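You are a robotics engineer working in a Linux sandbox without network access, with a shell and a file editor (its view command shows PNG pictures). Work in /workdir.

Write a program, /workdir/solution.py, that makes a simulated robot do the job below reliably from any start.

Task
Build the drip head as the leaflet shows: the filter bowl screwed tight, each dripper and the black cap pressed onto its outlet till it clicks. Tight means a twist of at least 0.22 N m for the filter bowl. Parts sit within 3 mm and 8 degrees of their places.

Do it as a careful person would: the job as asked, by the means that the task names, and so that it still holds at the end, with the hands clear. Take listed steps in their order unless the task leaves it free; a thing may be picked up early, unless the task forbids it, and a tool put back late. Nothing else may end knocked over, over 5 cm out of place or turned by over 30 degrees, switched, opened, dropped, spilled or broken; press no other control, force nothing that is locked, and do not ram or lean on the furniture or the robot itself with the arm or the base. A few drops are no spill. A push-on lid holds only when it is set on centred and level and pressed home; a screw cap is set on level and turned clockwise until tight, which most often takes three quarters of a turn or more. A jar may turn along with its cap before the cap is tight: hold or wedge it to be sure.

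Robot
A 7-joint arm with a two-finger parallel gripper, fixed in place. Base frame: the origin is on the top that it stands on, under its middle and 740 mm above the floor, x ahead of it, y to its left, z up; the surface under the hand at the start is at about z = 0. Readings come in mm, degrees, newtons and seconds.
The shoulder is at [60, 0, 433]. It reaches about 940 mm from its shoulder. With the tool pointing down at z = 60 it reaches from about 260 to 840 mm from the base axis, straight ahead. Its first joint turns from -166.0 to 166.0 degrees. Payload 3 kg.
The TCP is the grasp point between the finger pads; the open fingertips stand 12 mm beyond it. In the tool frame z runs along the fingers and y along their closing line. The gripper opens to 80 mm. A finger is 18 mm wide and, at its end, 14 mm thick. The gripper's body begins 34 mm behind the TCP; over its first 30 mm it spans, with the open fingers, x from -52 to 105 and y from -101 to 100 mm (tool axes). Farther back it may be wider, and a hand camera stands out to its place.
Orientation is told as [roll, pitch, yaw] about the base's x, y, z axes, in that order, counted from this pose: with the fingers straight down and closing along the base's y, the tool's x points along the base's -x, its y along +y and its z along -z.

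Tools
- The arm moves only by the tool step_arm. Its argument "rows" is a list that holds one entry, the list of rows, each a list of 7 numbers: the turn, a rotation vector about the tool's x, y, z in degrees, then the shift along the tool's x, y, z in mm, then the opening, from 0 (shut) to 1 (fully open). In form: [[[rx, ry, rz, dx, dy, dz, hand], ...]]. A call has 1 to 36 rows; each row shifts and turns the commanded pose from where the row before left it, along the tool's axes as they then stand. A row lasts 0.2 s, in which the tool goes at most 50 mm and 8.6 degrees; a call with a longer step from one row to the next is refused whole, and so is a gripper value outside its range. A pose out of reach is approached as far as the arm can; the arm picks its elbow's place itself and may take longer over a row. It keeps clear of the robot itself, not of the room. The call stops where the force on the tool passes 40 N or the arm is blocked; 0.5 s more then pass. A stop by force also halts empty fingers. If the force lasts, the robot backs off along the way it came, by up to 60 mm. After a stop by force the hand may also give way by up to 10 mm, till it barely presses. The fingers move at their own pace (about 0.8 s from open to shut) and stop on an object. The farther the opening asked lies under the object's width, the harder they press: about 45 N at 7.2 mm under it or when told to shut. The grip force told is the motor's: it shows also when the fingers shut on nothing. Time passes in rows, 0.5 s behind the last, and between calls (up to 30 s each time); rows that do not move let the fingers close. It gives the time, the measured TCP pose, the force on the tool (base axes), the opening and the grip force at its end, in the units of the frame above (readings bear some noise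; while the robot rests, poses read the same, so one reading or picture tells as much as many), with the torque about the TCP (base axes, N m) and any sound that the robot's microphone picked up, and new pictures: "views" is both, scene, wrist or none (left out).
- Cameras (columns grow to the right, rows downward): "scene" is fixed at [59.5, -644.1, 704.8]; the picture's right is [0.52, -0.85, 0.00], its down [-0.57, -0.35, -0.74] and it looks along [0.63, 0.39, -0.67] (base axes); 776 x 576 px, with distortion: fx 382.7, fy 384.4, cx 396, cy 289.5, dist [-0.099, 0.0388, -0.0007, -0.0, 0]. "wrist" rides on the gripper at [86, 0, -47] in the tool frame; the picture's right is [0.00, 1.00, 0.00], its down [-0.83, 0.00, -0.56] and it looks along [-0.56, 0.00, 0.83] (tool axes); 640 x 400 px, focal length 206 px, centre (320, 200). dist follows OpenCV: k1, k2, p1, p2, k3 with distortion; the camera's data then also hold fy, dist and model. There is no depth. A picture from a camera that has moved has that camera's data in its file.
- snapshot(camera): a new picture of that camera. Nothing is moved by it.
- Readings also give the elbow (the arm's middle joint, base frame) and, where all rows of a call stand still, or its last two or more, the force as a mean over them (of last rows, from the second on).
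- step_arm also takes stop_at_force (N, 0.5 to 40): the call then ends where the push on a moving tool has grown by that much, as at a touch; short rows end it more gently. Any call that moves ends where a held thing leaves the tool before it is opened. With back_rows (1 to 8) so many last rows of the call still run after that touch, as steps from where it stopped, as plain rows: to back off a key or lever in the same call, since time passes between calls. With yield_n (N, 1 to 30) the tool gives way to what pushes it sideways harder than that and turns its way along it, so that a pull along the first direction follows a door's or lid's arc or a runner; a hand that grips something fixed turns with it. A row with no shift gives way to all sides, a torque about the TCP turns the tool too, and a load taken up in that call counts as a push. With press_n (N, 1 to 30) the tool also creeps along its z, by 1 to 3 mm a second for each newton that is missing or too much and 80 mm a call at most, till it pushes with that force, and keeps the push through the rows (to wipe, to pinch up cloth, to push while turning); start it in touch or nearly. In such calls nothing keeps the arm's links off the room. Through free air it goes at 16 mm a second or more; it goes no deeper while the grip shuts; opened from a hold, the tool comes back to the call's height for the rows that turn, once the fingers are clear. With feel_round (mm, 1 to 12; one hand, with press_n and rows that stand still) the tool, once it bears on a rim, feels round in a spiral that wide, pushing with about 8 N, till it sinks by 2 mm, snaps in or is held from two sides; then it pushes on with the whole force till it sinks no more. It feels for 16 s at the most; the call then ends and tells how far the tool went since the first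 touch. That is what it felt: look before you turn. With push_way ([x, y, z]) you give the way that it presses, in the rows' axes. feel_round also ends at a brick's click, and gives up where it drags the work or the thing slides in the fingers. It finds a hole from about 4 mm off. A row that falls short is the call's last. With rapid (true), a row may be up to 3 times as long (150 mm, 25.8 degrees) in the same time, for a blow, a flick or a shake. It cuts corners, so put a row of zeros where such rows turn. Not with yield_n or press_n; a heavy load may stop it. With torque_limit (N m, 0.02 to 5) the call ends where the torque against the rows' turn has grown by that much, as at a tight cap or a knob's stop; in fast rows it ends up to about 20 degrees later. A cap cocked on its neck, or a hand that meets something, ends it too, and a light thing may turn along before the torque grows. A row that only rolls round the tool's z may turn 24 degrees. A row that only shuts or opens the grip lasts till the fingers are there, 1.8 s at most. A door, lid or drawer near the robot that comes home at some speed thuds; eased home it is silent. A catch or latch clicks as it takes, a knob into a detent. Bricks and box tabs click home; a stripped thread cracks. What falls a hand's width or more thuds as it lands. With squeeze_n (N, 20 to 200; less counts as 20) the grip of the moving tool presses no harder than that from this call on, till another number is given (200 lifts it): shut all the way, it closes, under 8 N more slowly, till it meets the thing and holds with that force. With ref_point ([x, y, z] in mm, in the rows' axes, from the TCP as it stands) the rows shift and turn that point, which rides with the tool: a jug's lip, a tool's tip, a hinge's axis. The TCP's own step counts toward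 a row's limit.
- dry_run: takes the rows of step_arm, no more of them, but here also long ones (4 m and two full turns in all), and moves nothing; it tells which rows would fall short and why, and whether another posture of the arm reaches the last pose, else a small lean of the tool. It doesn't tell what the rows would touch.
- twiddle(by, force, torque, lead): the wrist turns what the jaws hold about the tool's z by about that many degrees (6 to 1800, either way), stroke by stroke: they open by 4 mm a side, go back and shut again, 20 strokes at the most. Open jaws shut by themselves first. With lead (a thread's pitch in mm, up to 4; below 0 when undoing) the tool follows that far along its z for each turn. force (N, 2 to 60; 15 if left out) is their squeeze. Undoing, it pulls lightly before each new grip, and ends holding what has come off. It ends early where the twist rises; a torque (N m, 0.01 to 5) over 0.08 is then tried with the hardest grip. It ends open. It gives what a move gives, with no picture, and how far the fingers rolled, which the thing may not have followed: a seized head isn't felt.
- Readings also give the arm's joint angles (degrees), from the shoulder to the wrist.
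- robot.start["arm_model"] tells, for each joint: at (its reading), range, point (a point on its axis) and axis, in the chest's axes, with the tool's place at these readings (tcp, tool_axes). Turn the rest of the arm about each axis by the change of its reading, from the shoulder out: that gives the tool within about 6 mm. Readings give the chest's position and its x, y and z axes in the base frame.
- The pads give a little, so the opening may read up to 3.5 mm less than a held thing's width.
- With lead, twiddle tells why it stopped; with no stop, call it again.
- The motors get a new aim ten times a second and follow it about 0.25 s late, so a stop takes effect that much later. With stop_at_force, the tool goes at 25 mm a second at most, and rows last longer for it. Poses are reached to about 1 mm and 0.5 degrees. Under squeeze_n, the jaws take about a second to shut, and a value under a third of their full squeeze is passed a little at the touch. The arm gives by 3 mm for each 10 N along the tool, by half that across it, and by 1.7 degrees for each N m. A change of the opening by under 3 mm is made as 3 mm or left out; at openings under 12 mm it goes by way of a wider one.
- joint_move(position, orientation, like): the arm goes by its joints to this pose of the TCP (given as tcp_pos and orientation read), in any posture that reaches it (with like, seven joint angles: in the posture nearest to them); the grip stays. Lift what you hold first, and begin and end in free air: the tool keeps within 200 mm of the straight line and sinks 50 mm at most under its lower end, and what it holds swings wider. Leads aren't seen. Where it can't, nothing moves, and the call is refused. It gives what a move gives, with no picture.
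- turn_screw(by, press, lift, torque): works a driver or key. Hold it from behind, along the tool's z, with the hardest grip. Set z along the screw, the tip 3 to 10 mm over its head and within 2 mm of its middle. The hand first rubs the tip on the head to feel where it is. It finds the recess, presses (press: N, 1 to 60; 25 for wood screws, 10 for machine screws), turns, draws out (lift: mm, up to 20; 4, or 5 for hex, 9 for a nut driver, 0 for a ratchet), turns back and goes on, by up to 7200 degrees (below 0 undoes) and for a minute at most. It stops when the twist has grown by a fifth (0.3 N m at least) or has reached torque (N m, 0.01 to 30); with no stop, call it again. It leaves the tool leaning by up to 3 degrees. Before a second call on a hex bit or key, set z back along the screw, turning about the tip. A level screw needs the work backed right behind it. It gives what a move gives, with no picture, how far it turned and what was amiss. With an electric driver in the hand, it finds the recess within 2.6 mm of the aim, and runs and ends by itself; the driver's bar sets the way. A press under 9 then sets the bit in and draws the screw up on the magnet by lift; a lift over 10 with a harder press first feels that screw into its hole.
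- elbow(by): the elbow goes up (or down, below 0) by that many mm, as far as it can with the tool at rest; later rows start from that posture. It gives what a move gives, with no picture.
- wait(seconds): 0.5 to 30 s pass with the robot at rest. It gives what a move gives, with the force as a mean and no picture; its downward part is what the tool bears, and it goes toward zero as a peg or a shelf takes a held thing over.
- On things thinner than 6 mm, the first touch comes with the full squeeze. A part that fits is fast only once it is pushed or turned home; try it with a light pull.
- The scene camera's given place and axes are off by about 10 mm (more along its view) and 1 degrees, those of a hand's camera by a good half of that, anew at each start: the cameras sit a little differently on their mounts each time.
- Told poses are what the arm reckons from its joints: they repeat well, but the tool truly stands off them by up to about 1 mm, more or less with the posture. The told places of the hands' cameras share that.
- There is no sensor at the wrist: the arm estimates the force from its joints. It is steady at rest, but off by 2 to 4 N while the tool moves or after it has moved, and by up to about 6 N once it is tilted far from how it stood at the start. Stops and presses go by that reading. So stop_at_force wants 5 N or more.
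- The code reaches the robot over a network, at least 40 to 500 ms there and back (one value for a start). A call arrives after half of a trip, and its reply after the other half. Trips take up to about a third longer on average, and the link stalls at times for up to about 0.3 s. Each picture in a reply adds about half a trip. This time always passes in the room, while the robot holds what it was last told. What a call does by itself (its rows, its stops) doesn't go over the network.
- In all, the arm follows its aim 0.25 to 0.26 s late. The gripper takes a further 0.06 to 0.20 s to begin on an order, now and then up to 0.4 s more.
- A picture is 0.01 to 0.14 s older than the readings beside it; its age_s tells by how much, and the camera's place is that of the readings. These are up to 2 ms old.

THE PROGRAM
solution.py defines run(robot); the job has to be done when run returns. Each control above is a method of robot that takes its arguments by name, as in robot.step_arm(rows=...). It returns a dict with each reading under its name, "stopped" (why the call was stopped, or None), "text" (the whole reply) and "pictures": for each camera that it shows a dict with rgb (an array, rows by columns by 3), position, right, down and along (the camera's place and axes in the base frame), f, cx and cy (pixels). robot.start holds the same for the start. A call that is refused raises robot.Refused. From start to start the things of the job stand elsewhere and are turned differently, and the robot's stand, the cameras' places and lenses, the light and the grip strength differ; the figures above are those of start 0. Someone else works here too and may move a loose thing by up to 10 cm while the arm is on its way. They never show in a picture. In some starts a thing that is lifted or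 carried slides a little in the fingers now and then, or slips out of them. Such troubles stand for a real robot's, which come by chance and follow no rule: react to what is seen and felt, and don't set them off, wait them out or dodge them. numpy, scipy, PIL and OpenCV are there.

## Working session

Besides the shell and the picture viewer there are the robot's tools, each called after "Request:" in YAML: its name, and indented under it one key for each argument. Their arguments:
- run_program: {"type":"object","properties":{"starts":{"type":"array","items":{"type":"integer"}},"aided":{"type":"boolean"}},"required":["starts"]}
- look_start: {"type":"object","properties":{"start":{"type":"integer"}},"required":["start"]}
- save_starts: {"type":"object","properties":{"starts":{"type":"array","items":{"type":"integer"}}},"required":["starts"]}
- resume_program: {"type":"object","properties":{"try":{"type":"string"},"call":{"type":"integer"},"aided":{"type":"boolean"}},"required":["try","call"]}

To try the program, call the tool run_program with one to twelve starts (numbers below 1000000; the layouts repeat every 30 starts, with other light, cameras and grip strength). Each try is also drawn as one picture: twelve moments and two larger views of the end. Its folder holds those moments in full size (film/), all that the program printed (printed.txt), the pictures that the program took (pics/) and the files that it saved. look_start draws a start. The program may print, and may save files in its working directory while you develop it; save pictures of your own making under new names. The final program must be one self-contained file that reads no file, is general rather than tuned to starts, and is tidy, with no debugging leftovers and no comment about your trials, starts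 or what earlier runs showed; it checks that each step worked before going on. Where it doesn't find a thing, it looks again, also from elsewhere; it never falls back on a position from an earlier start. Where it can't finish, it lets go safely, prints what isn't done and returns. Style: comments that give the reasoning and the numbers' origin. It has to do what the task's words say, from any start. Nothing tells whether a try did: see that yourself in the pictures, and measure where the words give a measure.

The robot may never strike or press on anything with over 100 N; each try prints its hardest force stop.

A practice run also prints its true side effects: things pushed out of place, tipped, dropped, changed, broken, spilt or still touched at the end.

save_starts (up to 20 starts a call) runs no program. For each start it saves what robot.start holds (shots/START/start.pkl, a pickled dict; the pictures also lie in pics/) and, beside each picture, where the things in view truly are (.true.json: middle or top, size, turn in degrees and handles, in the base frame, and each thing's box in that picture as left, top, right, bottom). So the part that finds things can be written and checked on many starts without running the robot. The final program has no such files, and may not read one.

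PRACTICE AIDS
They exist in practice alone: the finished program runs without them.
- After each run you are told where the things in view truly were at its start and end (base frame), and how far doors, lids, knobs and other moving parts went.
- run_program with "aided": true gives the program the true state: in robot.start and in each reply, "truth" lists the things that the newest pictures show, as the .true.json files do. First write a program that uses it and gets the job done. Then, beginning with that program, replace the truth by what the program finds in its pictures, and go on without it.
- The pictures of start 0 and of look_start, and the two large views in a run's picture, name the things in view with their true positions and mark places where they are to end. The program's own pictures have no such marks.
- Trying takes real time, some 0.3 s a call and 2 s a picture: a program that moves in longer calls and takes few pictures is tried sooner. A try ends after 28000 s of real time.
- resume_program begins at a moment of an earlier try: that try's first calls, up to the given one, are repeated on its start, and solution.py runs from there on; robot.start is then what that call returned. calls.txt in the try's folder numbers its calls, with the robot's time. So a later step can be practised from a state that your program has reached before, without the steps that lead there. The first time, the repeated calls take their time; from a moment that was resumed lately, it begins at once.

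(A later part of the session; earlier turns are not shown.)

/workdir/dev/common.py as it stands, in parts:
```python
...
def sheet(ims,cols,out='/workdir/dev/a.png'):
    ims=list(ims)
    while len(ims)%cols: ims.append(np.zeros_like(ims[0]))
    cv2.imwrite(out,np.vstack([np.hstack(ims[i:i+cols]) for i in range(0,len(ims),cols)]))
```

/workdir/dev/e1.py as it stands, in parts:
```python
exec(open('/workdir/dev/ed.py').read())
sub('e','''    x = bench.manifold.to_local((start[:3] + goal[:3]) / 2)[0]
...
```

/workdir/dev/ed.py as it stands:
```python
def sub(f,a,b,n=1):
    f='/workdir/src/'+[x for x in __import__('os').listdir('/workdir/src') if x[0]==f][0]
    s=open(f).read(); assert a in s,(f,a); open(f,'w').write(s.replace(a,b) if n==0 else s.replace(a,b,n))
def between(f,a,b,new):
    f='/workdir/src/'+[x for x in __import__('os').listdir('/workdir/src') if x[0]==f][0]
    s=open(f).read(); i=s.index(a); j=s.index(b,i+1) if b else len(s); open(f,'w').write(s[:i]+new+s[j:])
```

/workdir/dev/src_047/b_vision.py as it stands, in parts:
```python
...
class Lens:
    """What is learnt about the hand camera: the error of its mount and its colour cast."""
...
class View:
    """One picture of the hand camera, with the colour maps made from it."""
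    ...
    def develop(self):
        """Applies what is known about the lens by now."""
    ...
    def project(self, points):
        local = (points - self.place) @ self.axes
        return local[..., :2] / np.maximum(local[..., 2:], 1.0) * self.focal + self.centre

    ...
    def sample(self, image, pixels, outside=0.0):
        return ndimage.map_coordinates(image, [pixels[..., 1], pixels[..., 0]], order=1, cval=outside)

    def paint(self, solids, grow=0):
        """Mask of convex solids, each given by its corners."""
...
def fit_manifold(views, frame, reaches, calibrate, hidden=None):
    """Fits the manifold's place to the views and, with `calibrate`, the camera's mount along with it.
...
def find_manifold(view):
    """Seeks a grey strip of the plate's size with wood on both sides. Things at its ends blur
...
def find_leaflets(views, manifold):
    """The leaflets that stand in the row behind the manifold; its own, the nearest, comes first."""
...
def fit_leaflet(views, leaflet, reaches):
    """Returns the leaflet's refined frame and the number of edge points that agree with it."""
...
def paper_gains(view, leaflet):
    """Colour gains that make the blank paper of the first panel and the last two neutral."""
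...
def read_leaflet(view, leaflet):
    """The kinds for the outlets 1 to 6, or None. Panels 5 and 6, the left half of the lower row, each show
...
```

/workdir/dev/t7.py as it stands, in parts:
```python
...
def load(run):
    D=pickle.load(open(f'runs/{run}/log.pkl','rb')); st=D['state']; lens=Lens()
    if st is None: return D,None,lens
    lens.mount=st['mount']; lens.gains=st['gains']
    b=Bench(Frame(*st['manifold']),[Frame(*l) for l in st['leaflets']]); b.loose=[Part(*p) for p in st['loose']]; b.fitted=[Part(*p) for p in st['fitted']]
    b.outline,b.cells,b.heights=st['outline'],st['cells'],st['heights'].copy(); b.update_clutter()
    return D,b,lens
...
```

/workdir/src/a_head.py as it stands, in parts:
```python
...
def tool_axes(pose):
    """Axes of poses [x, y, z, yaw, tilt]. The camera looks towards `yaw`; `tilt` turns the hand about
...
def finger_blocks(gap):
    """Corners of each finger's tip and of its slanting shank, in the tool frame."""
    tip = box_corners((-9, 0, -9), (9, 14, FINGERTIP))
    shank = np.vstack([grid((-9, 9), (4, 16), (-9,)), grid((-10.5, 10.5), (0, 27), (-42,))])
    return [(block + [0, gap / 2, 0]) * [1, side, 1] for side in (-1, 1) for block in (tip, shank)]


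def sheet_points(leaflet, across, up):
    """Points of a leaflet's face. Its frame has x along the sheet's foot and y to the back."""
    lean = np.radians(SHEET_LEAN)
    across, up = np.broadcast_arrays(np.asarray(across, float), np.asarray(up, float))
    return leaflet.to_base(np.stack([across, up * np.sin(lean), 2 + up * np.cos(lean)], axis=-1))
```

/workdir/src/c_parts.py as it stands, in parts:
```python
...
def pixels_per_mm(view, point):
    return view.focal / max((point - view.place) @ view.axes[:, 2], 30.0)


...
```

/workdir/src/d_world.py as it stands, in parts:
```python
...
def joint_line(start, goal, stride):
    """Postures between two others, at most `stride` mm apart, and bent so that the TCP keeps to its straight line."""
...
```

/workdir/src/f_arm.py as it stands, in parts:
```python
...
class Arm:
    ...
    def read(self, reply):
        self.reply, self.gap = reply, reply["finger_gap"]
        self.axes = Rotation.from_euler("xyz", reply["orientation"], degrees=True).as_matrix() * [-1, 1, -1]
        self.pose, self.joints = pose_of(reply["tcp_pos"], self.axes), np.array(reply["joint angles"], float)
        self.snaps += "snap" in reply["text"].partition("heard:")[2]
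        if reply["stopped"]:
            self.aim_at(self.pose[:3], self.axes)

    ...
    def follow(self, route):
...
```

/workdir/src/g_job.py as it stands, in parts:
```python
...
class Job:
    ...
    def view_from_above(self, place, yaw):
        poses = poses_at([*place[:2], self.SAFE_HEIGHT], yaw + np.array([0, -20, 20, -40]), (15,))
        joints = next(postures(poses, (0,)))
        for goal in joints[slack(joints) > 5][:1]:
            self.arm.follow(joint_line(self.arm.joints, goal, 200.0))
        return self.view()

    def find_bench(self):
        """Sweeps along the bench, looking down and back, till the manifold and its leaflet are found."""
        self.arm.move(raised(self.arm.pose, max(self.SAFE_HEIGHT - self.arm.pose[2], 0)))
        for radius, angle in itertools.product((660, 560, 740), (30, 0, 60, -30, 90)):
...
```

```bash
cd /workdir; cp solution.py dev/solution_050.py; cp -r src dev/src_050; ls runs/050_start83 runs/050_start83/pics | head -70; cat runs/050_start83/calls.txt | cut -c1-200 | tail -20; cat dev/pics.py dev/load.py
```

```text
runs/050_start83:
calls.txt
film
film.png
pics
printed.txt
solution.py

runs/050_start83/pics:
000_scene.json
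000_scene.png
000_wrist.json
000_wrist.png
006_wrist.json
006_wrist.png
008_wrist.json
008_wrist.png
011_wrist.json
011_wrist.png
014_wrist.json
014_wrist.png
018_wrist.json
018_wrist.png
020_wrist.json
020_wrist.png
023_wrist.json
023_wrist.png
025_wrist.json
025_wrist.png
028_wrist.json
028_wrist.png
030_wrist.json
030_wrist.png
033_wrist.json
033_wrist.png
039_wrist.json
039_wrist.png
041_wrist.json
041_wrist.png
043_wrist.json
043_wrist.png
045_wrist.json
045_wrist.png
19 23.9 s snapshot
20 27.4 s joint_move
21 27.5 s snapshot
22 29.9 s joint_move
23 30.0 s snapshot
24 32.3 s joint_move
25 32.4 s snapshot
26 35.4 s joint_move
27 35.5 s snapshot
28 47.8 s joint_move
29 50.5 s joint_move
30 53.2 s joint_move
31 53.3 s snapshot
32 54.3 s joint_move
33 54.4 s snapshot
34 55.7 s joint_move
35 55.7 s snapshot
36 56.9 s joint_move
37 57.0 s snapshot
38 58.0 s step_arm
"""python3 dev/pics.py RUN i j k ... [z] : montage of logged pictures"""
import sys,pickle,cv2,numpy as np
D=pickle.load(open(f'/workdir/runs/{sys.argv[1]}/log.pkl','rb')); a=sys.argv[2:]; z='z' in a
ims=[]
for i in [int(x) for x in a if x!='z']:
    im=np.ascontiguousarray(D['log'][i]['pic']['rgb'][...,::-1])
    if z: im=cv2.resize(im[165:355,190:450],(520,380),interpolation=cv2.INTER_CUBIC)
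    cv2.putText(im,str(i),(5,20),0,.7,(255,0,255),2); ims.append(im)
c=min(len(ims),4 if z and len(ims)>6 else 3 if z else 2)
while len(ims)%c: ims.append(0*ims[0])
cv2.imwrite('/workdir/dev/a.png',np.vstack([np.hstack(ims[i:i+c]) for i in range(0,len(ims),c)]))
exec(open('/workdir/dev/common.py').read())
exec(open('/workdir/dev/dbg.py').read().split('class Spy')[0]); exec('def fmt'+open('/workdir/dev/dbg.py').read().split('def fmt')[1])
def bench_of(st):
    b=Bench(Frame(*st['manifold']),[Frame(*l) for l in st['leaflets']]); b.loose=[Part(*p) for p in st['loose']]; b.fitted=[Part(*p) for p in st['fitted']]
    b.outline=st['outline']; b.tally=np.int16(st.get('tally',np.zeros((2,len(b.LEVELS),*b.cells.shape[:2])))); b.cells=st['cells'].astype(float) if 'tally' in st else b.cells; b.carve([]); b.rails=[Solid(*r) for r in st['rails']]
    lens=Lens(); lens.mount=st['mount']; lens.gains=st['gains']
    return b,lens
def load(run,mark=None):
    D=pickle.load(open(f'/workdir/runs/{run}/log.pkl','rb')); st=D['marks'][mark][1] if mark else list(D['marks'].values())[-1][1]
    return (D,st,*bench_of(st))
def plot(b,poses=(),gap=40,s=1.3):
    m=b.manifold; im=np.full((int(640*s),int(1000*s),3),255,np.uint8)
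    def px(P): L=m.to_local(np.atleast_2d(P)); return np.int32(np.c_[(L[:,0]+300)*s,(330-L[:,1])*s])
    cv2.polylines(im,[px(np.c_[b.outline[:,0],np.zeros(len(b.outline))])],True,(0,150,200))
    for S,c in ((b.fixtures(),(90,90,90)),(b.sheets(),(200,200,200)),(b.clutter,(255,0,255)),(b.rails,(0,150,200))):
        for x in S: cv2.polylines(im,[cv2.convexHull(px(x.corners()))],True,c)
    for x in b.clutter: cv2.putText(im,f'{2*x.half[2]:.0f}',tuple(px(x.middle)[0]),0,.35,(255,0,255))
    C=dict(red=(0,0,255),blue=(255,0,0),green=(0,180,0),yellow=(0,220,220),black=(0,0,0),bowl=(150,150,0),gasket=(0,100,255),screen=(120,120,120))
    for p in b.loose:
        for r in p.rims(): cv2.fillConvexPoly(im,cv2.convexHull(px(r)),C[p.kind])
    cv2.line(im,tuple(px(m.origin)[0]),tuple(px(SHOULDER)[0]),(0,200,0))
    for q in poses:
        for sp in np.vstack([finger_spheres(gap),HAND[:33]]): cv2.circle(im,tuple(px(tool_axes(q)@sp[:3]+q[:3])[0]),int(sp[3]*s)+1,(255,150,0))
    return im
```

```bash
cd /workdir; cat src/b_vision.py
```

```text
# ------------------------------------------------------------------------------------------------ vision

def ramp(value, middle, width):
    return np.clip((value - middle) / width + 0.5, 0, 1)


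class Lens:
    """What is learnt about the hand camera: the error of its mount and its colour cast."""

    def __init__(self):
        self.mount = np.zeros(6)    # turn (degrees) and shift, in the camera's axes
        self.gains = np.ones(3)


class View:
    """One picture of the hand camera, with the colour maps made from it."""

    def __init__(self, picture, gap, lens):
        told = np.column_stack([picture["right"], picture["down"], picture["along"]])
        self.told_axes = Rotation.from_matrix(told).as_matrix()
        self.told_place = np.array(picture["position"], float)
        self.tool_axes = self.told_axes @ CAMERA_AXES.T
        self.tcp = self.told_place - self.tool_axes @ CAMERA_PLACE
        self.focal = picture["f"]
        self.centre = np.array([picture["cx"], picture["cy"]]) - 0.5
        self.raw, self.gap, self.lens = picture["rgb"], gap, lens
        self.size = self.raw.shape[:2]
        self.develop()

    def develop(self):
        """Applies what is known about the lens by now."""
        self.set_mount(self.lens.mount)
        self.rgb = cv2.GaussianBlur(self.raw.astype(np.float32), (0, 0), 0.7) * np.float32(self.lens.gains)
        self.hue, _, self.value = cv2.split(cv2.cvtColor(self.rgb, cv2.COLOR_RGB2HSV))
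        self.chroma = self.value - self.rgb.min(axis=2)
        self.saturation = self.chroma / (self.value + 6)    # the 6 keeps grain in the dark from counting
        self.light = self.rgb.mean(axis=2)
        self.warmth = self.rgb[..., 0] - self.rgb[..., 2]
        self.maps = {}

    def set_mount(self, mount):
        self.axes = self.told_axes @ Rotation.from_rotvec(mount[:3], degrees=True).as_matrix()
        self.place = self.told_place + self.told_axes @ mount[3:]

    def project(self, points):
        local = (points - self.place) @ self.axes
        return local[..., :2] / np.maximum(local[..., 2:], 1.0) * self.focal + self.centre

    def at_height(self, pixel, z):
        """Where a pixel's ray meets the level z; None if it looks over the horizon."""
        ray = self.axes @ np.append((np.asarray(pixel) - self.centre) / self.focal, 1.0)
        return self.place + ray * (z - self.place[2]) / ray[2] if ray[2] < -0.1 else None

    def sample(self, image, pixels, outside=0.0):
        return ndimage.map_coordinates(image, [pixels[..., 1], pixels[..., 0]], order=1, cval=outside)

    def paint(self, solids, grow=0):
        """Mask of convex solids, each given by its corners."""
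        mask = np.zeros(self.size, np.uint8)
        for corners in solids:
            ahead = (corners - self.place) @ self.axes[:, 2] > 5
            if ahead.sum() > 2:
                hull = cv2.convexHull(np.int32(np.round(self.project(corners[ahead]) * 8)))
                cv2.fillConvexPoly(mask, hull, 1, shift=3)
        return cv2.dilate(mask, np.ones((2 * grow + 1,) * 2, np.uint8)) > 0

    def fingers(self, grow=4):
        """Mask of the fingers, and of the palm along the picture's lower edge."""
        mask = self.paint([block @ self.tool_axes.T + self.tcp for block in finger_blocks(self.gap)], grow)
        mask[-20:] = True
        return mask

    def likeness(self, kind):
        """How much each pixel looks like `kind`, 0 to 1."""
        if kind not in self.maps:
            if kind in COLOURS:
                hue, width, least = COLOURS[kind]
                least = np.interp(abs(self.hue - WOOD_HUE), (6, 12), (0.6, least))     # or wood would pass
                like = ramp(-abs(wrap(self.hue - hue)), -width, 6) * ramp(self.saturation, least, 0.16)
            elif kind == "wood":
                like = (ramp(-abs(self.hue - WOOD_HUE), -16, 6) * ramp(self.saturation, 0.15, 0.08)
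                        * ramp(-self.saturation, -0.58, 0.08))
            elif kind == "paper":
                like = ramp(-self.saturation, -0.13, 0.08) * ramp(self.light, 75, 60)
            else:
                # The sides of cap and screen mirror the wood's colour, but are darker or paler than it.
                wood = self.likeness("wood") + 1e-3
                shade, tint = (image * cv2.blur(wood, (131, 131)) / (cv2.blur(wood * image, (131, 131)) + 1e-6)
                               for image in (self.light, self.warmth / (self.value + 15)))
                if kind == "black":
                    like = np.maximum(ramp(-tint, -0.5, 0.2) * ramp(-shade, -1.1, 0.2), ramp(-shade, -0.45, 0.14))
                else:
                    like = np.maximum(ramp(-tint, -0.7, 0.2), ramp(-shade, -0.62, 0.16))
                like *= ramp(-tint, -1.1, 0.2) * ramp(self.warmth / (self.value + 15), -0.24, 0.08)
            self.maps[kind] = like.astype(np.float32)
        return self.maps[kind]


def edge_line(start, end, count, outward):
    """An edge is rows of [point, tangent, a direction that leads out of the thing]."""
    start, end = np.array(start, float), np.array(end, float)
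    points = np.linspace(start, end, count + 2)[1:-1]
    return np.hstack([points, np.tile([*unit(end - start), *outward], (count, 1))])


def edge_ring(centre, axis, radius, count):
    ring = circle(axis, count)
    return np.hstack([centre + ring * radius, np.cross(axis, ring), ring])


def cylinder_outline(foot, axis, cylinder, eye, count):
    """The edges of a cylinder that make its silhouette as seen from `eye`."""
    radius, low, high = cylinder
    edges = []
    for height, face in ((low, -axis), (high, axis)):
        rim = edge_ring(foot + axis * height, axis, radius, count)
        sight = eye - rim[:, :3]
        rim = rim[((sight * rim[:, 6:]).sum(axis=1) > 0) != (sight @ face > 0)]
        rim[:, 6:] += face
        edges.append(rim)
    across = eye - foot - axis * ((eye - foot) @ axis)
    cosine = radius / max(np.linalg.norm(across), 1e-6)
    if cosine < 1:
        for side in (-1, 1):
            normal = unit(across) * cosine + side * np.cross(axis, unit(across)) * np.sqrt(1 - cosine ** 2)
            line = foot + normal * radius
            edges.append(edge_line(line + axis * low, line + axis * high, count // 3, normal))
    return np.vstack(edges)


def find_edges(view, image, edges, reach, least, hidden):
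    """Seeks each edge point across its edge, up to `reach` pixels, where `image` falls going outward.
    Returns which were found, their normals in the picture and the pixels where they were found."""
    pixels = view.project(edges[:, :3])
    tangent = view.project(edges[:, :3] + 0.1 * edges[:, 3:6]) - pixels
    outward = view.project(edges[:, :3] + 0.1 * edges[:, 6:]) - pixels
    normal = unit(tangent[:, ::-1] * [1, -1])
    normal *= np.sign((normal * outward).sum(axis=1))[:, None]
    steps = np.arange(-reach - 1, reach + 1.01, 0.25)
    profile = view.sample(image, pixels[:, None] + normal[:, None] * steps[:, None], np.nan)
    fall, steps = np.nan_to_num(profile[:, :-8] - profile[:, 8:]), steps[4:-4]
    best = np.argmax(fall * np.exp(-0.5 * (steps / reach) ** 2), axis=1)
    peak = fall[np.arange(len(best)), best]
    weight = np.maximum(fall - 0.6 * peak[:, None], 0) * (abs(steps - steps[best][:, None]) < 2.1)
    targets = pixels + normal * ((weight * steps).sum(axis=1) / (weight.sum(axis=1) + 1e-9))[:, None]
    found = (peak > least) & (best > 0) & (best < len(steps) - 1)
    found &= (view.sample(hidden.astype(np.float32), pixels, 1.0) < 0.5)
    return found, normal, targets


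def settle(values, misfit, prior, spread, scale):
    """One robust Gauss-Newton round: `misfit(values)` gives pixels, of which `scale` still count as good."""
    errors = misfit(values)
    slopes = np.column_stack([(misfit(values + 1e-3 * e) - errors) / 1e-3 for e in np.eye(len(values))])
    stiffness = np.diag(1.0 / np.square(spread))
    step = np.zeros(len(values))
    for _ in range(8):
        weight = 1 / (1 + ((errors + slopes @ step) / scale) ** 2)
        step = -np.linalg.solve(slopes.T @ (slopes * weight[:, None]) + stiffness,
                                slopes.T @ (weight * errors) + stiffness @ (values - prior))
    return values + step, errors + slopes @ step


def moved_edges(edges, frame):
    return np.hstack([frame.to_base(edges[:, :3]), edges[:, 3:6] @ frame.axes.T, edges[:, 6:] @ frame.axes.T])


def manifold_edges(view, frame, rough):
    """The manifold's edges that the camera can see, in its own frame, each with the map that shows it."""
    eye = frame.to_local(view.place)
    (x0, y0, _), (x1, y1, top) = PLATE
    plate = []
    for start, end, outward in (((x0, y0), (x1, y0), (0, -1, 0)), ((x0, y1), (x1, y1), (0, 1, 0)),
                                ((x0, y0), (x0, y1), (-1, 0, 0)), ((x1, y0), (x1, y1), (1, 0, 0))):
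        z = 0 if (eye - [*start, 0]) @ outward > 0 else top     # the near side shows its foot
        plate.append(edge_line((*start, z), (*end, z), 24 if outward[1] else 10, outward))
    brass = [cylinder_outline(np.array([x, 0, 0]), UP, (BARB_R, DECK, BARB_TOP), eye, 10) for x in OUTLETS]
    groups = [(np.vstack(plate), -view.warmth), (np.vstack(brass), view.warmth)]
    if not rough:
        bright = [edge_ring(UP * PEG_TOP, UP, PEG_R, 20)]
        for x, angle in itertools.product(OUTLETS, range(0, 360, 90)):
            out, along = heading(angle) * LABEL_HALF, heading(angle + 90) * LABEL_HALF
            middle = np.array([x, LABEL_Y, LABEL_Z]) + out
            bright.append(edge_line(middle - along, middle + along, 3, unit(out)))
        groups += [(np.vstack(bright), view.light), (edge_ring(UP * NECK_TOP, UP, NECK_BORE, 28), -view.light)]
    for edges, image in groups:
        x, y, z = np.moveaxis(edges[:, None, :3] + unit(eye - edges[:, :3])[:, None]
                              * np.arange(3.0, 70.0, 3.0)[:, None], -1, 0)
        covered = (abs(y) < BAR[1][1]) & (x > INLET[0][0]) & (x < BAR[1][0]) & (z < DECK - 1)
        covered |= (np.hypot(x, y) < SHOULDER_R) & (z < DECK) | (np.hypot(x, y) < NECK_R) & (z < NECK_TOP - 3)
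        yield edges[~covered.any(axis=1)], image


def fit_manifold(views, frame, reaches, calibrate, hidden=None):
    """Fits the manifold's place to the views and, with `calibrate`, the camera's mount along with it.
    Returns the frame and the number of edge points that agree with it to a pixel."""
    lens = views[0].lens
    values = np.array([*frame.origin[:2], frame.yaw, frame.origin[2], *lens.mount])
    if calibrate:   # the spreads are the stated errors of the mount and of the arm's reckoning
        prior, spread = np.array([*values[:3], *np.zeros(7)]), [50, 50, 10, 0.3, 0.6, 0.6, 0.6, 8, 8, 8]
    else:
        prior, spread = values.copy(), [20, 20, 2, 0.3, *[1e-4] * 6]
    for reach in reaches:
        matches = []
        for view in views:
            view.set_mount(values[4:])
            mask = view.fingers() if hidden is None else view.fingers() | hidden
            for edges, image in manifold_edges(view, Frame(*values[:4]), rough=reach > 5):
                found, normal, target = find_edges(view, image, moved_edges(edges, Frame(*values[:4])),
                                                   reach, 7, mask)
                matches.append((view, edges[found, :3], normal[found], target[found]))

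        def misfit(trial):
            for each in views:
                each.set_mount(trial[4:])
            place = Frame(*trial[:4])
            return np.concatenate([((seen.project(place.to_base(points)) - pixels) * normals).sum(axis=1)
                                   for seen, points, normals, pixels in matches])

        values, errors = settle(values, misfit, prior, spread, 0.25 * reach)
    if calibrate:
        lens.mount = values[4:]
    for view in views:
        view.set_mount(lens.mount)
    return Frame(*values[:4]), int((abs(errors) < 1).sum())


def find_manifold(view):
    """Seeks a grey strip of the plate's size with wood on both sides. Things at its ends blur
    its length, so the edges are fitted from several shifts and both ways round. Returns as fit_manifold."""
    cell, cells = 4.0, 280
    steps = (np.arange(cells) - cells / 2) * cell
    across, along = np.meshgrid(steps, steps)
    best_score, best = 0.0, None
    wood = view.likeness("wood")
    grey = ramp(-view.warmth / (view.value + 6), -0.08, 0.1) * (view.saturation < 0.35) * ~view.fingers(15)
    maps = [view.sample(image, view.project(np.dstack([along + view.place[0], across + view.place[1],
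                                                       0 * along + 12]))) for image in (grey, wood)]
    for angle in np.arange(0.0, 180.0, 2.0):
        turn = cv2.getRotationMatrix2D((cells / 2, cells / 2), -angle, 1.0)
        strip, bench = (cv2.warpAffine(np.float32(image), turn, (cells, cells)) for image in maps)
        strip, flank, end = cv2.blur(strip, (15, 89)), cv2.blur(bench, (3, 89)), cv2.blur(bench, (15, 3))
        score = (strip ** 2 * np.roll(flank, 12, axis=1) * np.roll(flank, -12, axis=1)
                 * (1 + np.roll(end, 49, axis=0) + np.roll(end, -49, axis=0)) / 3)
        row, column = np.unravel_index(np.argmax(score), score.shape)
        if score[row, column] > best_score:
            best_score = score[row, column]
            middle = view.place * [1, 1, 0] + heading(angle) * steps[row] + heading(angle + 90) * steps[column]
            best = middle, angle
    if best_score < 0.2:
        return None, 0
    middle, angle = best
    frames = [Frame(*(middle - heading(yaw) * ((PLATE[0][0] + PLATE[1][0]) / 2 + shift))[:2], yaw)
              for yaw in (angle, angle + 180) for shift in range(-45, 46, 15)]
    return max((fit_manifold([view], frame, (6, 4, 3, 2), False) for frame in frames), key=lambda fit: fit[1])


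def sheet_edges():
    """The foot and the two sides of a sheet, in its leaflet's frame."""
    level = Frame(0, 0, 0)
    left, right, top_left, top_right = sheet_points(level, [-SHEET_HALF, SHEET_HALF] * 2,
                                                    [0, 0, SHEET_LENGTH, SHEET_LENGTH])
    return np.vstack([edge_line(left, right, 24, unit(left - top_left)),
                      edge_line(left, top_left, 12, (-1, 0, 0)), edge_line(right, top_right, 12, (1, 0, 0))])


def find_leaflets(views, manifold):
    """The leaflets that stand in the row behind the manifold; its own, the nearest, comes first."""
    edges = sheet_edges()
    inner, outer = edges[:, :3] - 5 * edges[:, 6:], edges[:, :3] + 7 * edges[:, 6:]
    places = grid(np.arange(-150, 850, 10), np.arange(30, 220, 7), (0,))
    votes = []
    for turn in np.arange(-27.0, 28.0, 3.0):
        axes = Frame(0, 0, manifold.yaw + turn).axes
        origins = manifold.to_base(places)[:, None]
        steps = []
        for view in views:
            paper = np.where(view.fingers(), np.nan, view.likeness("paper") * view.light)
            paper = np.pad(paper, 1, constant_values=np.nan)
            sides = [np.int32(view.project(origins + points @ axes.T) + 1.5) for points in (inner, outer)]
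            within, beyond = (paper[np.clip(p[..., 1], 0, paper.shape[0] - 1), np.clip(p[..., 0], 0, paper.shape[1] - 1)]
                              for p in sides)
            steps.append(np.clip(np.nan_to_num(within - beyond) / 60, -0.3, 1))
        score = np.max(steps, axis=0).mean(axis=1) * 0.5 + np.mean(steps, axis=(0, 2)) * 0.5
        votes += [(score[i], origins[i, 0], manifold.yaw + turn) for i in np.flatnonzero(score > 0.3)]
    leaflets = []
    for _, origin, yaw in sorted(votes, key=lambda vote: -vote[0]):
        if all(np.linalg.norm(origin - other.origin) > 1.8 * SHEET_HALF for other in leaflets):
            leaflets.append(fit_leaflet(views, Frame(*origin[:2], yaw), (5, 4, 3, 2))[0])
    centre = manifold.to_base([OUTLETS[1], 0, 0])
    return sorted(leaflets, key=lambda leaflet: np.linalg.norm(leaflet.origin - centre))


def fit_leaflet(views, leaflet, reaches):
    """Returns the leaflet's refined frame and the number of edge points that agree with it."""
    edges = sheet_edges()
    values = prior = np.array([*leaflet.origin[:2], leaflet.yaw])
    for reach in reaches:
        matches = [(view, *find_edges(view, view.likeness("paper") * view.light, moved_edges(edges, Frame(*values)),
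                                      reach, 15, view.fingers())) for view in views]

        def misfit(trial):
            points = Frame(*trial).to_base(edges[:, :3])
            return np.concatenate([((view.project(points) - target) * normal).sum(axis=1)[found]
                                   for view, found, normal, target in matches])

        values, errors = settle(values, misfit, prior, [30, 30, 5], 0.3 * reach)
    return Frame(*values), int((abs(errors) < 1.5).sum())


def paper_gains(view, leaflet):
    """Colour gains that make the blank paper of the first panel and the last two neutral."""
    spots = np.vstack([grid(range(-190, -110, 10), range(155, 185, 10)), grid(range(20, 190, 10), range(20, 50, 10))])
    pixels = view.project(sheet_points(leaflet, *spots.T))
    pixels = pixels[view.sample(view.fingers().astype(np.float32), pixels, 1.0) < 0.5]
    paper = np.median([view.sample(np.float32(view.raw[..., c]), pixels) for c in range(3)], axis=1)
    return np.clip(paper.mean() / paper, 0.8, 1.25)


def read_leaflet(view, leaflet):
    """The kinds for the outlets 1 to 6, or None. Panels 5 and 6, the left half of the lower row, each show
    three parts over their outlets, from left to right; a part is drawn about 12 mm wide there."""
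    across, up = np.meshgrid(np.arange(-200.0, 0.0, 0.5), np.arange(56.0, 100.0, 0.5))
    pixels = view.project(sheet_points(leaflet, across, up))
    if view.sample(view.fingers().astype(np.float32), pixels, 1.0).max() > 0.5:
        return None
    red, green, blue = (view.sample(view.rgb[..., c], pixels) for c in range(3))
    darkest = np.minimum(np.minimum(red, green), blue)
    ink = darkest < 0.5 * np.percentile(darkest, 80, axis=0)
    ink = ndimage.binary_opening(ndimage.binary_closing(ink, iterations=2), np.ones((11, 11)))
    labels, count = ndimage.label(ink)
    order = []
    for label in sorted(range(1, count + 1), key=lambda i: across[labels == i].mean()):
        colour = np.float32([np.median(channel[labels == label]) for channel in (red, green, blue)])
        hue, saturation, _ = cv2.cvtColor(colour[None, None], cv2.COLOR_RGB2HSV)[0, 0]
        tinted = min(("red", "yellow", "green", "blue"), key=lambda kind: abs(wrap(hue - COLOURS[kind][0])))
        order.append(tinted if saturation > 0.3 else "black")
    return order if len(order) == len(OUTLETS) else None
```

```bash
cd /workdir; python3 - <<'EOF'
import cv2,numpy as np
ims=[cv2.imread(f'runs/050_start83/pics/{i:03d}_wrist.png') for i in (8,18,39,41,43,45)]
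cv2.imwrite('dev/a.png',np.vstack([np.hstack(ims[i:i+2]) for i in range(0,6,2)]))
EOF
cat runs/050_start83/pics/039_wrist.json; cat dev/common.py
```

```text
{"position": [607.1, 108.9, 177.4], "right": [0.0342, -0.9994, -0.0059], "down": [-0.4336, -0.0201, 0.9009], "along": [-0.9005, -0.0283, -0.434], "f": 206.3, "cx": 320.0, "cy": 200.0, "age_s": 0.076}import pickle,time,sys,glob,os
exec(''.join(open(f).read() for f in sorted(glob.glob('/workdir/src/*.py'))))
NAMES={'filter screen':'screen','rubber gasket':'gasket','filter bowl':'bowl','blanking cap':'black','blue dripper':'blue','red dripper':'red','green dripper':'green','yellow dripper':'yellow'}
def true_part(t):
    k=NAMES[t['name']]; c=np.array(t['centre'],float)
    if t['tilt']<10: ax=UP
    else: ax=lying_axis(k,t['yaw']+(0. if k=='bowl' else 180.))
    return Part(k,c-ax*SHAPES[k][-1][2]/2,ax)
def tile(v,p,size=300,like=True):
    px=v.project(np.vstack(p.rims())); c=(px.min(0)+px.max(0))/2; h=np.ptp(px,axis=0).max()*0.75+4; s=size/2/h
    M=np.float32([[s,0,size/2-s*c[0]],[0,s,size/2-s*c[1]]])
    a=cv2.warpAffine(np.ascontiguousarray(v.raw[...,::-1]),M,(size,size),flags=cv2.INTER_CUBIC)
    for e,_ in part_edges(v,p):
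        for q in v.project(e[:,:3]): cv2.circle(a,tuple(np.int32((q-c)*s+size/2+.5)),1,(255,0,255),-1)
    if not like: return a
    b=cv2.cvtColor(np.uint8(cv2.warpAffine(v.likeness(p.kind),M,(size,size))*255),cv2.COLOR_GRAY2BGR)
    return np.hstack([a,cv2.resize(b,(size//2,size))])
def sheet(ims,cols,out='/workdir/dev/a.png'):
    ims=list(ims)
    while len(ims)%cols: ims.append(np.zeros_like(ims[0]))
    cv2.imwrite(out,np.vstack([np.hstack(ims[i:i+cols]) for i in range(0,len(ims),cols)]))
```

View /workdir/dev/a.png

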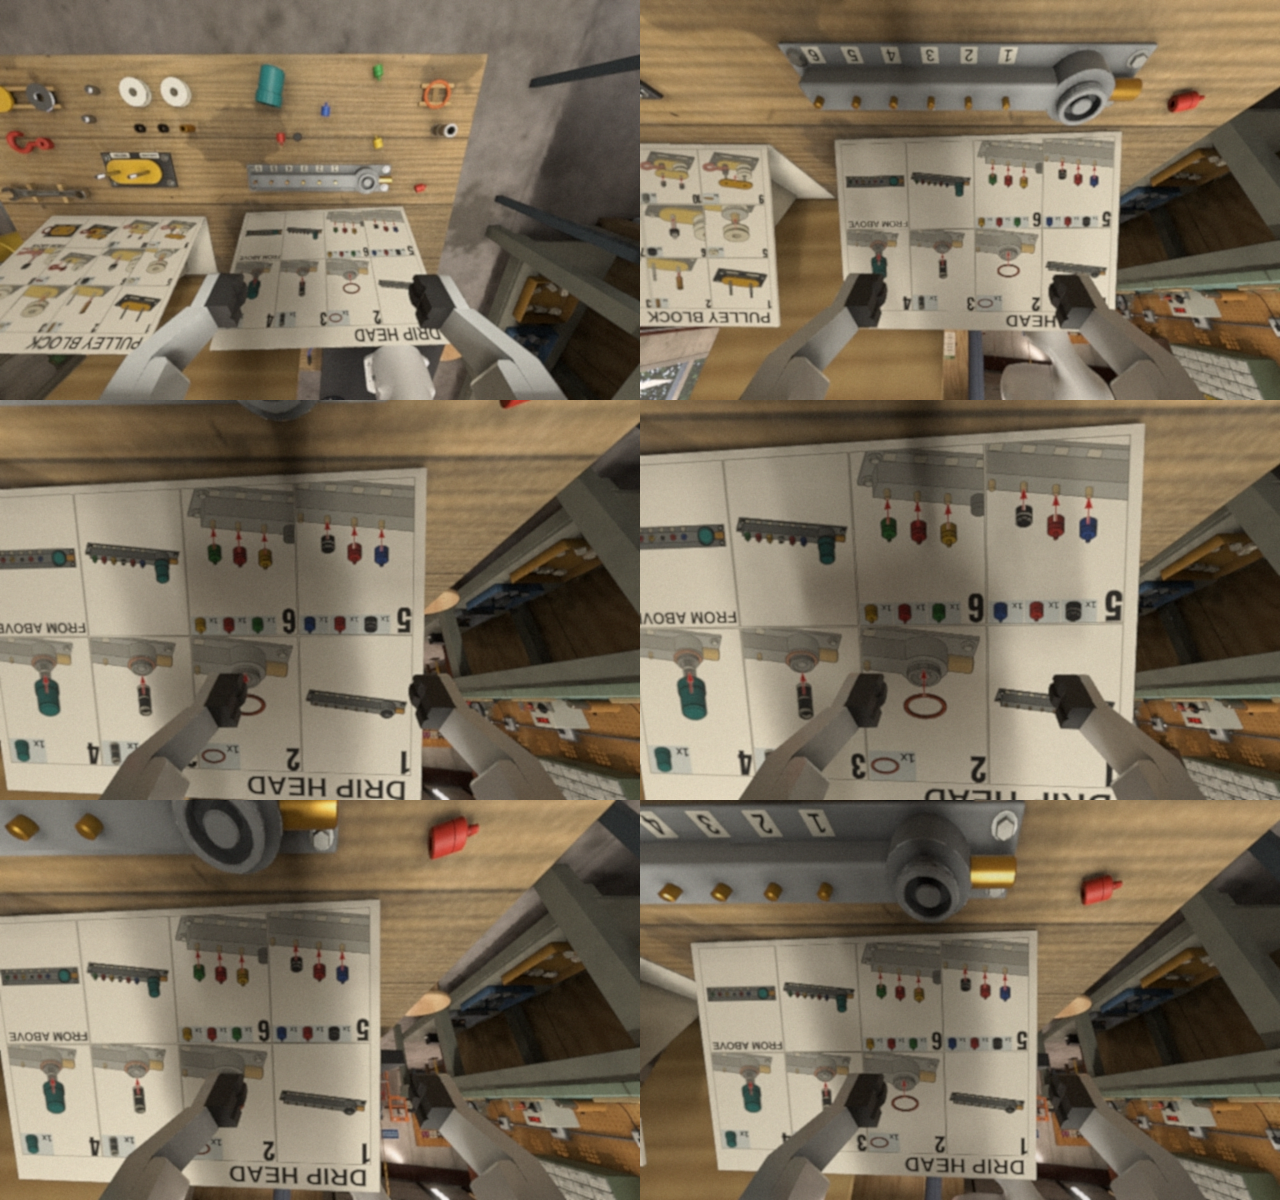

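```bash
cd /workdir; cat > dev/t50.py <<'EOF'
exec(open('/workdir/dev/common.py').read())
import json
def views_of(run,n=None):
    lens=Lens(); V=[]
    for f in sorted(glob.glob(f'/workdir/runs/{run}/pics/*_wrist.png'))[1:n]:
        d=json.load(open(f[:-3]+'json')); d['rgb']=cv2.imread(f)[...,::-1].copy(); V.append(View(d,80.0,lens))
    return V,lens
def setup(run,n=None):
    V,lens=views_of(run,n)
    m,a=find_manifold(V[1])
    if a<200: m,a=find_manifold(V[0])
    for k in (2,3,4): m,a=fit_manifold(V[1:k],m,(6,4,3,2),True)
    for v in V: v.develop()
    L=find_leaflets(V[1:4],m); lens.gains=paper_gains(V[1],L[0])
    for k in range(5,12): m,a=fit_manifold(V[1:k],m,(4,2),True)
    m,a=fit_manifold(V[1:11],m,(2,1.5),True)
    for v in V: v.develop()
    L=[fit_leaflet(V[1:11],l,(4,2))[0] for l in L]
    return V,lens,m,L
if __name__=='__main__':
    V,lens,m,L=setup(sys.argv[1]); print(lens.gains,lens.mount,L[0].origin,L[0].yaw)
    ims=[]
    for i,v in enumerate(V):
        ppm=pixels_per_mm(v,sheet_points(L[0],-100.,78.))
        if ppm>0.6:
            print(i,round(ppm,2),read_leaflet(v,L[0]))
            across, up = np.meshgrid(np.arange(-200.0, 0.0, 0.5), np.arange(56.0, 100.0, 0.5))
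            px=v.project(sheet_points(L[0],across,up)); im=np.dstack([v.sample(v.rgb[...,c],px) for c in (2,1,0)])
            d=im.min(2); ink=d<0.5*np.percentile(d,80,axis=0)
            ink2=ndimage.binary_opening(ndimage.binary_closing(ink, iterations=2), np.ones((11, 11)))
            ims.append(np.hstack([np.uint8(np.clip(im,0,255)),*[np.dstack([np.uint8(k*255)]*3) for k in (ink,ink2)]])[::-1])
    sheet(ims,1)
EOF
OMP_NUM_THREADS=1 python3 dev/t50.py 050_start83
```

```text
[0.9248595 0.9788624 1.1146277] [ 0.06887757 -0.28182645 -0.13956963 -3.34259302 -1.14868191 -2.32962098] [361.98445484 200.29455809   0.        ] 91.95347764560555
5 0.66 None
6 0.66 None
7 2.14 None
8 1.99 None
9 1.98 None
10 1.15 None
11 0.68 ['black', 'red', 'blue', 'black', 'black', 'green']
12 0.75 None
13 0.63 None
```

```bash
cd /workdir; grep -n "WOOD\b\|likeness(\"paper\")\|gains" src/*.py | cut -c1-170; ls shots | wc -l; ls shots | tr '\n' ' '; cat > dev/t51.py <<'EOF'
import pickle,glob,numpy as np,cv2
seen={}
for d in sorted(glob.glob('/workdir/runs/0[34]*_start*')):
    s=int(d.split('start')[1])
    if s in seen: continue
    try: D=pickle.load(open(d+'/log.pkl','rb')); g=list(D['marks'].values())[-1][1]['gains']
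    except Exception as e: continue
    im=cv2.imread(d+'/pics/000_wrist.png')[...,::-1]
    seen[s]=(g,im.reshape(-1,3).mean(0),d)
for s,(g,m,d) in sorted(seen.items(),key=lambda x:x[1][0][2]/x[1][0][0]): print(s,g.round(2),round(g[2]/g[0],2),m.round(),d[-11:])
EOF
python3 dev/t51.py
```

```text
src/a_head.py:9:against a model of the bench. Lengths are in mm, angles in degrees, forces in N. The sizes of the
src/a_head.py:62:WOOD, WOOD_HUE = (1.16, 1.02, 0.82), 35.0       # the bench's red, green and blue when the paper is white
src/a_head.py:142:    askew: bool = False     # it has fallen onto or against something
src/b_vision.py:14:        self.gains = np.ones(3)
src/b_vision.py:35:        self.rgb = cv2.GaussianBlur(self.raw.astype(np.float32), (0, 0), 0.7) * np.float32(self.lens.gains)
src/b_vision.py:280:            paper = np.where(view.fingers(), np.nan, view.likeness("paper") * view.light)
src/b_vision.py:301:        matches = [(view, *find_edges(view, view.likeness("paper") * view.light, moved_edges(edges, Frame(*values)),
src/b_vision.py:313:def paper_gains(view, leaflet):
src/b_vision.py:314:    """Colour gains that make the blank paper of the first panel and the last two neutral."""
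src/c_parts.py:76:    """How much of each pixel a coloured part covers, judged against its own tint as this view shows it."""
src/c_parts.py:108:    wood = unit(np.array(WOOD))
src/g_job.py:48:                self.lens.gains = paper_gains(views[0], leaflets[0])
30
0 1 10 11 12 13 14 15 16 17 18 19 2 20 21 22 23 24 25 26 27 28 29 3 4 5 6 7 8 9 [ WARN:0@0.019] global loadsave.cpp:275 findDecoder imread_('/workdir/runs/030_start2/pics/000_wrist.png'): can't open/read file: check file path/integrity
Traceback (most recent call last):
  File "/workdir/dev/t51.py", line 8, in <module>
    im=cv2.imread(d+'/pics/000_wrist.png')[...,::-1]
       ~~~~~~~~~~~~~~~~~~~~~~~~~~~~~~~~~~~^^^^^^^^^^
TypeError: 'NoneType' object is not subscriptable
```

```bash
cd /workdir; cat > dev/t51.py <<'EOF'
import pickle,glob,numpy as np,cv2
seen={}
for d in sorted(glob.glob('/workdir/runs/0*_start*'))[::-1]:
    s=int(d.split('start')[1])
    if s in seen: continue
    try:
        D=pickle.load(open(d+'/log.pkl','rb')); g=list(D['marks'].values())[-1][1]['gains']
        im=[l['pic']['rgb'] for l in D['log'] if l.get('pic')][1]
    except Exception as e: continue
    seen[s]=(g,im.reshape(-1,3).mean(0),d)
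for s,(g,m,d) in sorted(seen.items(),key=lambda x:x[1][0][2]/x[1][0][0]): print(s,g.round(2),round(g[2]/g[0],2),m.round(),d[-11:])
EOF
python3 dev/t51.py; df -h /workdir | tail -1
```

```text
20 [1.04 0.98 0.98] 0.94 [132. 134. 128.] 035_start20
28 [1.03 1.   0.97] 0.94 [139. 137. 131.] 040_start28
21 [1.04 0.98 0.98] 0.94 [131. 132. 123.] 042_start21
56 [1.03 1.   0.97] 0.95 [147. 146. 141.] 049_start56
52 [1.03 0.99 0.99] 0.96 [146. 143. 135.] 048_start52
8 [1.02 0.99 0.99] 0.97 [128. 124. 117.] /033_start8
31 [1.02 0.99 0.99] 0.97 [124. 123. 115.] 049_start31
64 [1.02 0.99 0.99] 0.97 [128. 126. 118.] 046_start64
13 [1.02 0.98 1.  ] 0.97 [140. 139. 129.] 038_start13
25 [1. 1. 1.] 1.0 [148. 139. 132.] 040_start25
34 [1.01 0.99 1.01] 1.0 [141. 135. 123.] 049_start34
62 [1.01 0.98 1.01] 1.0 [136. 132. 119.] 046_start62
6 [1.   0.99 1.01] 1.01 [133. 129. 120.] /043_start6
1 [0.99 1.01 1.  ] 1.01 [143. 133. 126.] /042_start1
67 [1.   0.98 1.02] 1.02 [142. 138. 128.] 046_start67
4 [0.99 0.99 1.02] 1.03 [133. 127. 115.] /040_start4
32 [0.99 0.99 1.02] 1.03 [133. 126. 115.] 049_start32
46 [0.99 0.98 1.03] 1.03 [144. 138. 124.] 049_start46
58 [0.99 0.99 1.02] 1.03 [150. 143. 129.] 048_start58
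24 [0.99 0.99 1.02] 1.04 [123. 118. 106.] 042_start24
9 [0.99 0.99 1.02] 1.04 [137. 131. 119.] /042_start9
3 [0.99 0.99 1.03] 1.04 [148. 140. 127.] /033_start3
71 [0.99 0.98 1.03] 1.04 [107. 102.  91.] 046_start71
26 [0.98 0.99 1.03] 1.05 [151. 142. 127.] 042_start26
36 [0.98 0.99 1.03] 1.05 [139. 131. 120.] 049_start36
39 [0.98 0.99 1.03] 1.05 [133. 125. 113.] 049_start39
27 [0.98 0.99 1.04] 1.06 [159. 150. 134.] 040_start27
69 [0.98 0.98 1.04] 1.06 [127. 120. 107.] 046_start69
23 [0.98 0.99 1.04] 1.06 [154. 145. 130.] 042_start23
38 [0.97 1.   1.03] 1.06 [133. 124. 111.] 043_start38
59 [0.97 1.01 1.03] 1.07 [149. 136. 125.] 045_start59
63 [0.98 0.99 1.04] 1.07 [139. 130. 116.] 046_start63
48 [0.97 0.99 1.04] 1.07 [151. 142. 128.] 048_start48
0 [0.98 0.97 1.05] 1.07 [140. 134. 116.] /035_start0
47 [0.98 0.98 1.05] 1.07 [148. 139. 122.] 048_start47
42 [0.97 0.99 1.04] 1.07 [157. 146. 130.] 048_start42
60 [0.98 0.98 1.05] 1.07 [177. 163. 141.] 046_start60
65 [0.98 0.98 1.05] 1.08 [128. 122. 107.] 046_start65
54 [0.97 0.99 1.04] 1.08 [89. 82. 73.] 048_start54
45 [0.97 0.99 1.05] 1.08 [165. 155. 139.] 048_start45
66 [0.97 0.98 1.05] 1.08 [147. 139. 122.] 046_start66
10 [0.98 0.98 1.05] 1.08 [158. 149. 131.] 040_start10
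14 [0.97 0.99 1.04] 1.08 [130. 120. 106.] 043_start14
33 [0.97 0.98 1.05] 1.08 [149. 140. 125.] 043_start33
55 [0.97 0.98 1.05] 1.08 [140. 132. 116.] 045_start55
68 [0.97 0.99 1.05] 1.08 [126. 118. 103.] 046_start68
22 [0.97 0.98 1.05] 1.09 [130. 121. 105.] 040_start22
61 [0.97 0.98 1.05] 1.09 [140. 131. 116.] 046_start61
2 [0.97 0.97 1.06] 1.09 [115. 109.  94.] /042_start2
5 [0.97 0.98 1.06] 1.09 [134. 125. 108.] /040_start5
30 [0.96 0.99 1.05] 1.09 [147. 134. 119.] 049_start30
44 [0.96 0.99 1.05] 1.09 [132. 122. 107.] 048_start44
40 [0.96 0.99 1.06] 1.1 [129. 118. 104.] 045_start40
57 [0.96 1.   1.05] 1.1 [134. 122. 108.] 045_start57
50 [0.96 0.98 1.06] 1.1 [125. 116. 100.] 048_start50
35 [0.96 0.98 1.06] 1.11 [154. 143. 125.] 049_start35
49 [0.96 0.97 1.07] 1.11 [146. 137. 117.] 049_start49
43 [0.96 0.99 1.06] 1.11 [149. 136. 119.] 048_start43
19 [0.95 1.   1.06] 1.11 [151. 136. 120.] 042_start19
17 [0.96 0.99 1.06] 1.11 [117. 106.  93.] 040_start17
18 [0.96 0.98 1.07] 1.12 [128. 120. 104.] 038_start18
70 [0.95 0.98 1.07] 1.13 [139. 127. 110.] 046_start70
29 [0.94 0.99 1.07] 1.13 [146. 132. 116.] 040_start29
37 [0.94 0.99 1.08] 1.14 [145. 133. 114.] 049_start37
53 [0.95 0.97 1.09] 1.14 [137. 129. 110.] 048_start53
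16 [0.94 0.99 1.08] 1.15 [159. 144. 125.] 040_start16
12 [0.94 0.99 1.08] 1.15 [112. 100.  86.] 042_start12
7 [0.94 0.98 1.09] 1.16 [153. 141. 119.] /040_start7
51 [0.93 1.   1.08] 1.16 [127. 113.  97.] 048_start51
11 [0.94 0.98 1.09] 1.17 [136. 124. 105.] 042_start11
15 [0.93 0.99 1.1 ] 1.18 [134. 122. 104.] 038_start15
41 [0.92 0.99 1.1 ] 1.19 [149. 133. 112.] 049_start41
/dev/vda        252G   16G   66G  20% /
```

```bash
cd /workdir; cat > dev/t52.py <<'EOF'
exec(open('/workdir/dev/common.py').read())
seen={}
if not os.path.exists('/tmp/surv.pkl'):
    for d in sorted(glob.glob('/workdir/runs/0*_start*'))[::-1]:
        s=int(d.split('start')[1])
        if s in seen: continue
        try:
            D=pickle.load(open(d+'/log.pkl','rb')); st=D['marks']['step0'][1]
            P=[l['pic'] for l in D['log'] if l.get('pic')][:12]
        except Exception as e: continue
        seen[s]=(st['gains'],st['manifold'],st['leaflets'],P,d)
    pickle.dump(seen,open('/tmp/surv.pkl','wb'))
seen=pickle.load(open('/tmp/surv.pkl','rb'))
E=[]
for s,(g,m,L,P,d) in seen.items():
    row=[]
    for p in P[:2]:
        v=View(p,80.,Lens()); rgb=v.rgb+1
        ch=rgb/rgb.mean(2,keepdims=True)
        med=np.median(ch[v.light>40],axis=0)
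        sh=cv2.erode(np.uint8(v.paint([b@v.tool_axes.T+v.tcp for b in finger_blocks(80.)[1::2]])),np.ones((7,7)))>0
        sk=np.median(ch[sh&(v.light>60)],axis=0)
        for e in (med,sk):
            r=e*g; row+=[r[0]/r[2],r[1]**2/r[0]/r[2]]
    E.append(row)
E=np.array(E); print(len(E)); print(np.percentile(E,[0,5,50,95,100],axis=0).round(3))
EOF
OMP_NUM_THREADS=1 python3 dev/t52.py
```

```text
72
[[0.991 0.967 0.932 0.965 1.006 0.97  0.922 0.964]
 [1.007 0.973 0.952 0.975 1.01  0.982 0.934 0.967]
 [1.035 0.998 1.005 0.994 1.025 0.994 0.983 0.986]
 [1.127 1.02  1.068 1.027 1.041 1.006 1.037 1.006]
 [1.144 1.038 1.133 1.047 1.075 1.008 1.075 1.013]]
```

```bash
cd /workdir; cat > /tmp/e.py <<'EOF'
exec(open('/workdir/dev/ed.py').read())
sub('b','''def paper_gains(view, leaflet):''','''def grey_gains(view):
    """Rough colour gains from an overview, of which most is floor, paper and metal, and thus neutral."""
    lit = view.raw[view.light > 40] + 1.0
    return np.clip(1 / np.median(lit / lit.mean(axis=1, keepdims=True), axis=0), 0.8, 1.25)


def paper_gains(view, leaflet):''')
sub('g','''            self.arm.follow(joint_line(self.arm.joints, goal, 200.0))
        return self.view()
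''','''            self.arm.follow(joint_line(self.arm.joints, goal, 200.0))
        view = self.view()
        self.lens.gains = grey_gains(view)
        view.develop()
        return view
''')
EOF
python3 /tmp/e.py; cat > dev/t53.py <<'EOF'
"""replays the survey's vision under other casts: t53.py ratio bright [every offset]"""
exec(open('/workdir/dev/common.py').read())
seen=pickle.load(open('/tmp/surv.pkl','rb')); ratio,bright=map(float,sys.argv[1:3]); ev,off=map(int,sys.argv[3:5])
for s,(g,m0,L0,P,d) in sorted(seen.items())[off::ev]:
    k=g*np.array([ratio**.5,1,ratio**-.5]) if ratio else np.ones(3)
    if bright: k=k*bright/P[1]['rgb'].mean()
    P=[dict(p,rgb=np.uint8(np.clip(p['rgb']*k,0,255))) for p in P]; lens=Lens(); it=iter(P)
    def above():
        v=View(next(it),80.,lens); lens.gains=grey_gains(v); v.develop(); return v
    views=[above()]; m,a0=find_manifold(views[0])
    if a0<120: views=[above()]; m,a=find_manifold(views[0])
    if m is None: print(s,'NO MANIFOLD'); continue
    for x in (110,300,0):
        views.append(above()); again,a=find_manifold(views[-1]) if x==110 else (0,0)
        if x==110 and a>200: views,m=views[1:],again
        m,a=fit_manifold(views,m,(6,4,3,2),True)
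    for v in views: v.develop()
    r=lens.gains*k/g; L=find_leaflets(views,m); ag=[fit_leaflet(views,l,(2,))[1] for l in L]; lens.gains=paper_gains(views[0],L[0]); n=len(views)
    views+=[View(p,80.,lens) for p in it]
    m,_=fit_manifold(views,m,(4,2,1.5),True)
    for v in views: v.develop()
    L=[fit_leaflet(views,l,(4,2))[0] for l in L]
    R=[read_leaflet(v,L[0]) for v in views if pixels_per_mm(v,sheet_points(L[0],-100.,78.))>0.6]
    print(s,a0,a//n,round(r[0]/r[2],2),'dm',np.linalg.norm(m.origin[:2]-m0[:2]).round(1),'dL',len(L0),[float(min(np.linalg.norm(l.origin[:2]-q[:2]) for q in L0).round(1)) for l in L],ag,sum(x==['blue','red','black','yellow','red','green'] for x in R),flush=True)
EOF
export OMP_NUM_THREADS=1; (timeout 560 python3 dev/t53.py 1.33 0 3 0 > /tmp/o1.txt 2>&1 &  timeout 560 python3 dev/t53.py 0.85 0 3 1 > /tmp/o2.txt 2>&1; wait); paste /tmp/o1.txt /tmp/o2.txt | column -t -s$'\t'
```

```text
bash: column: command not found
```

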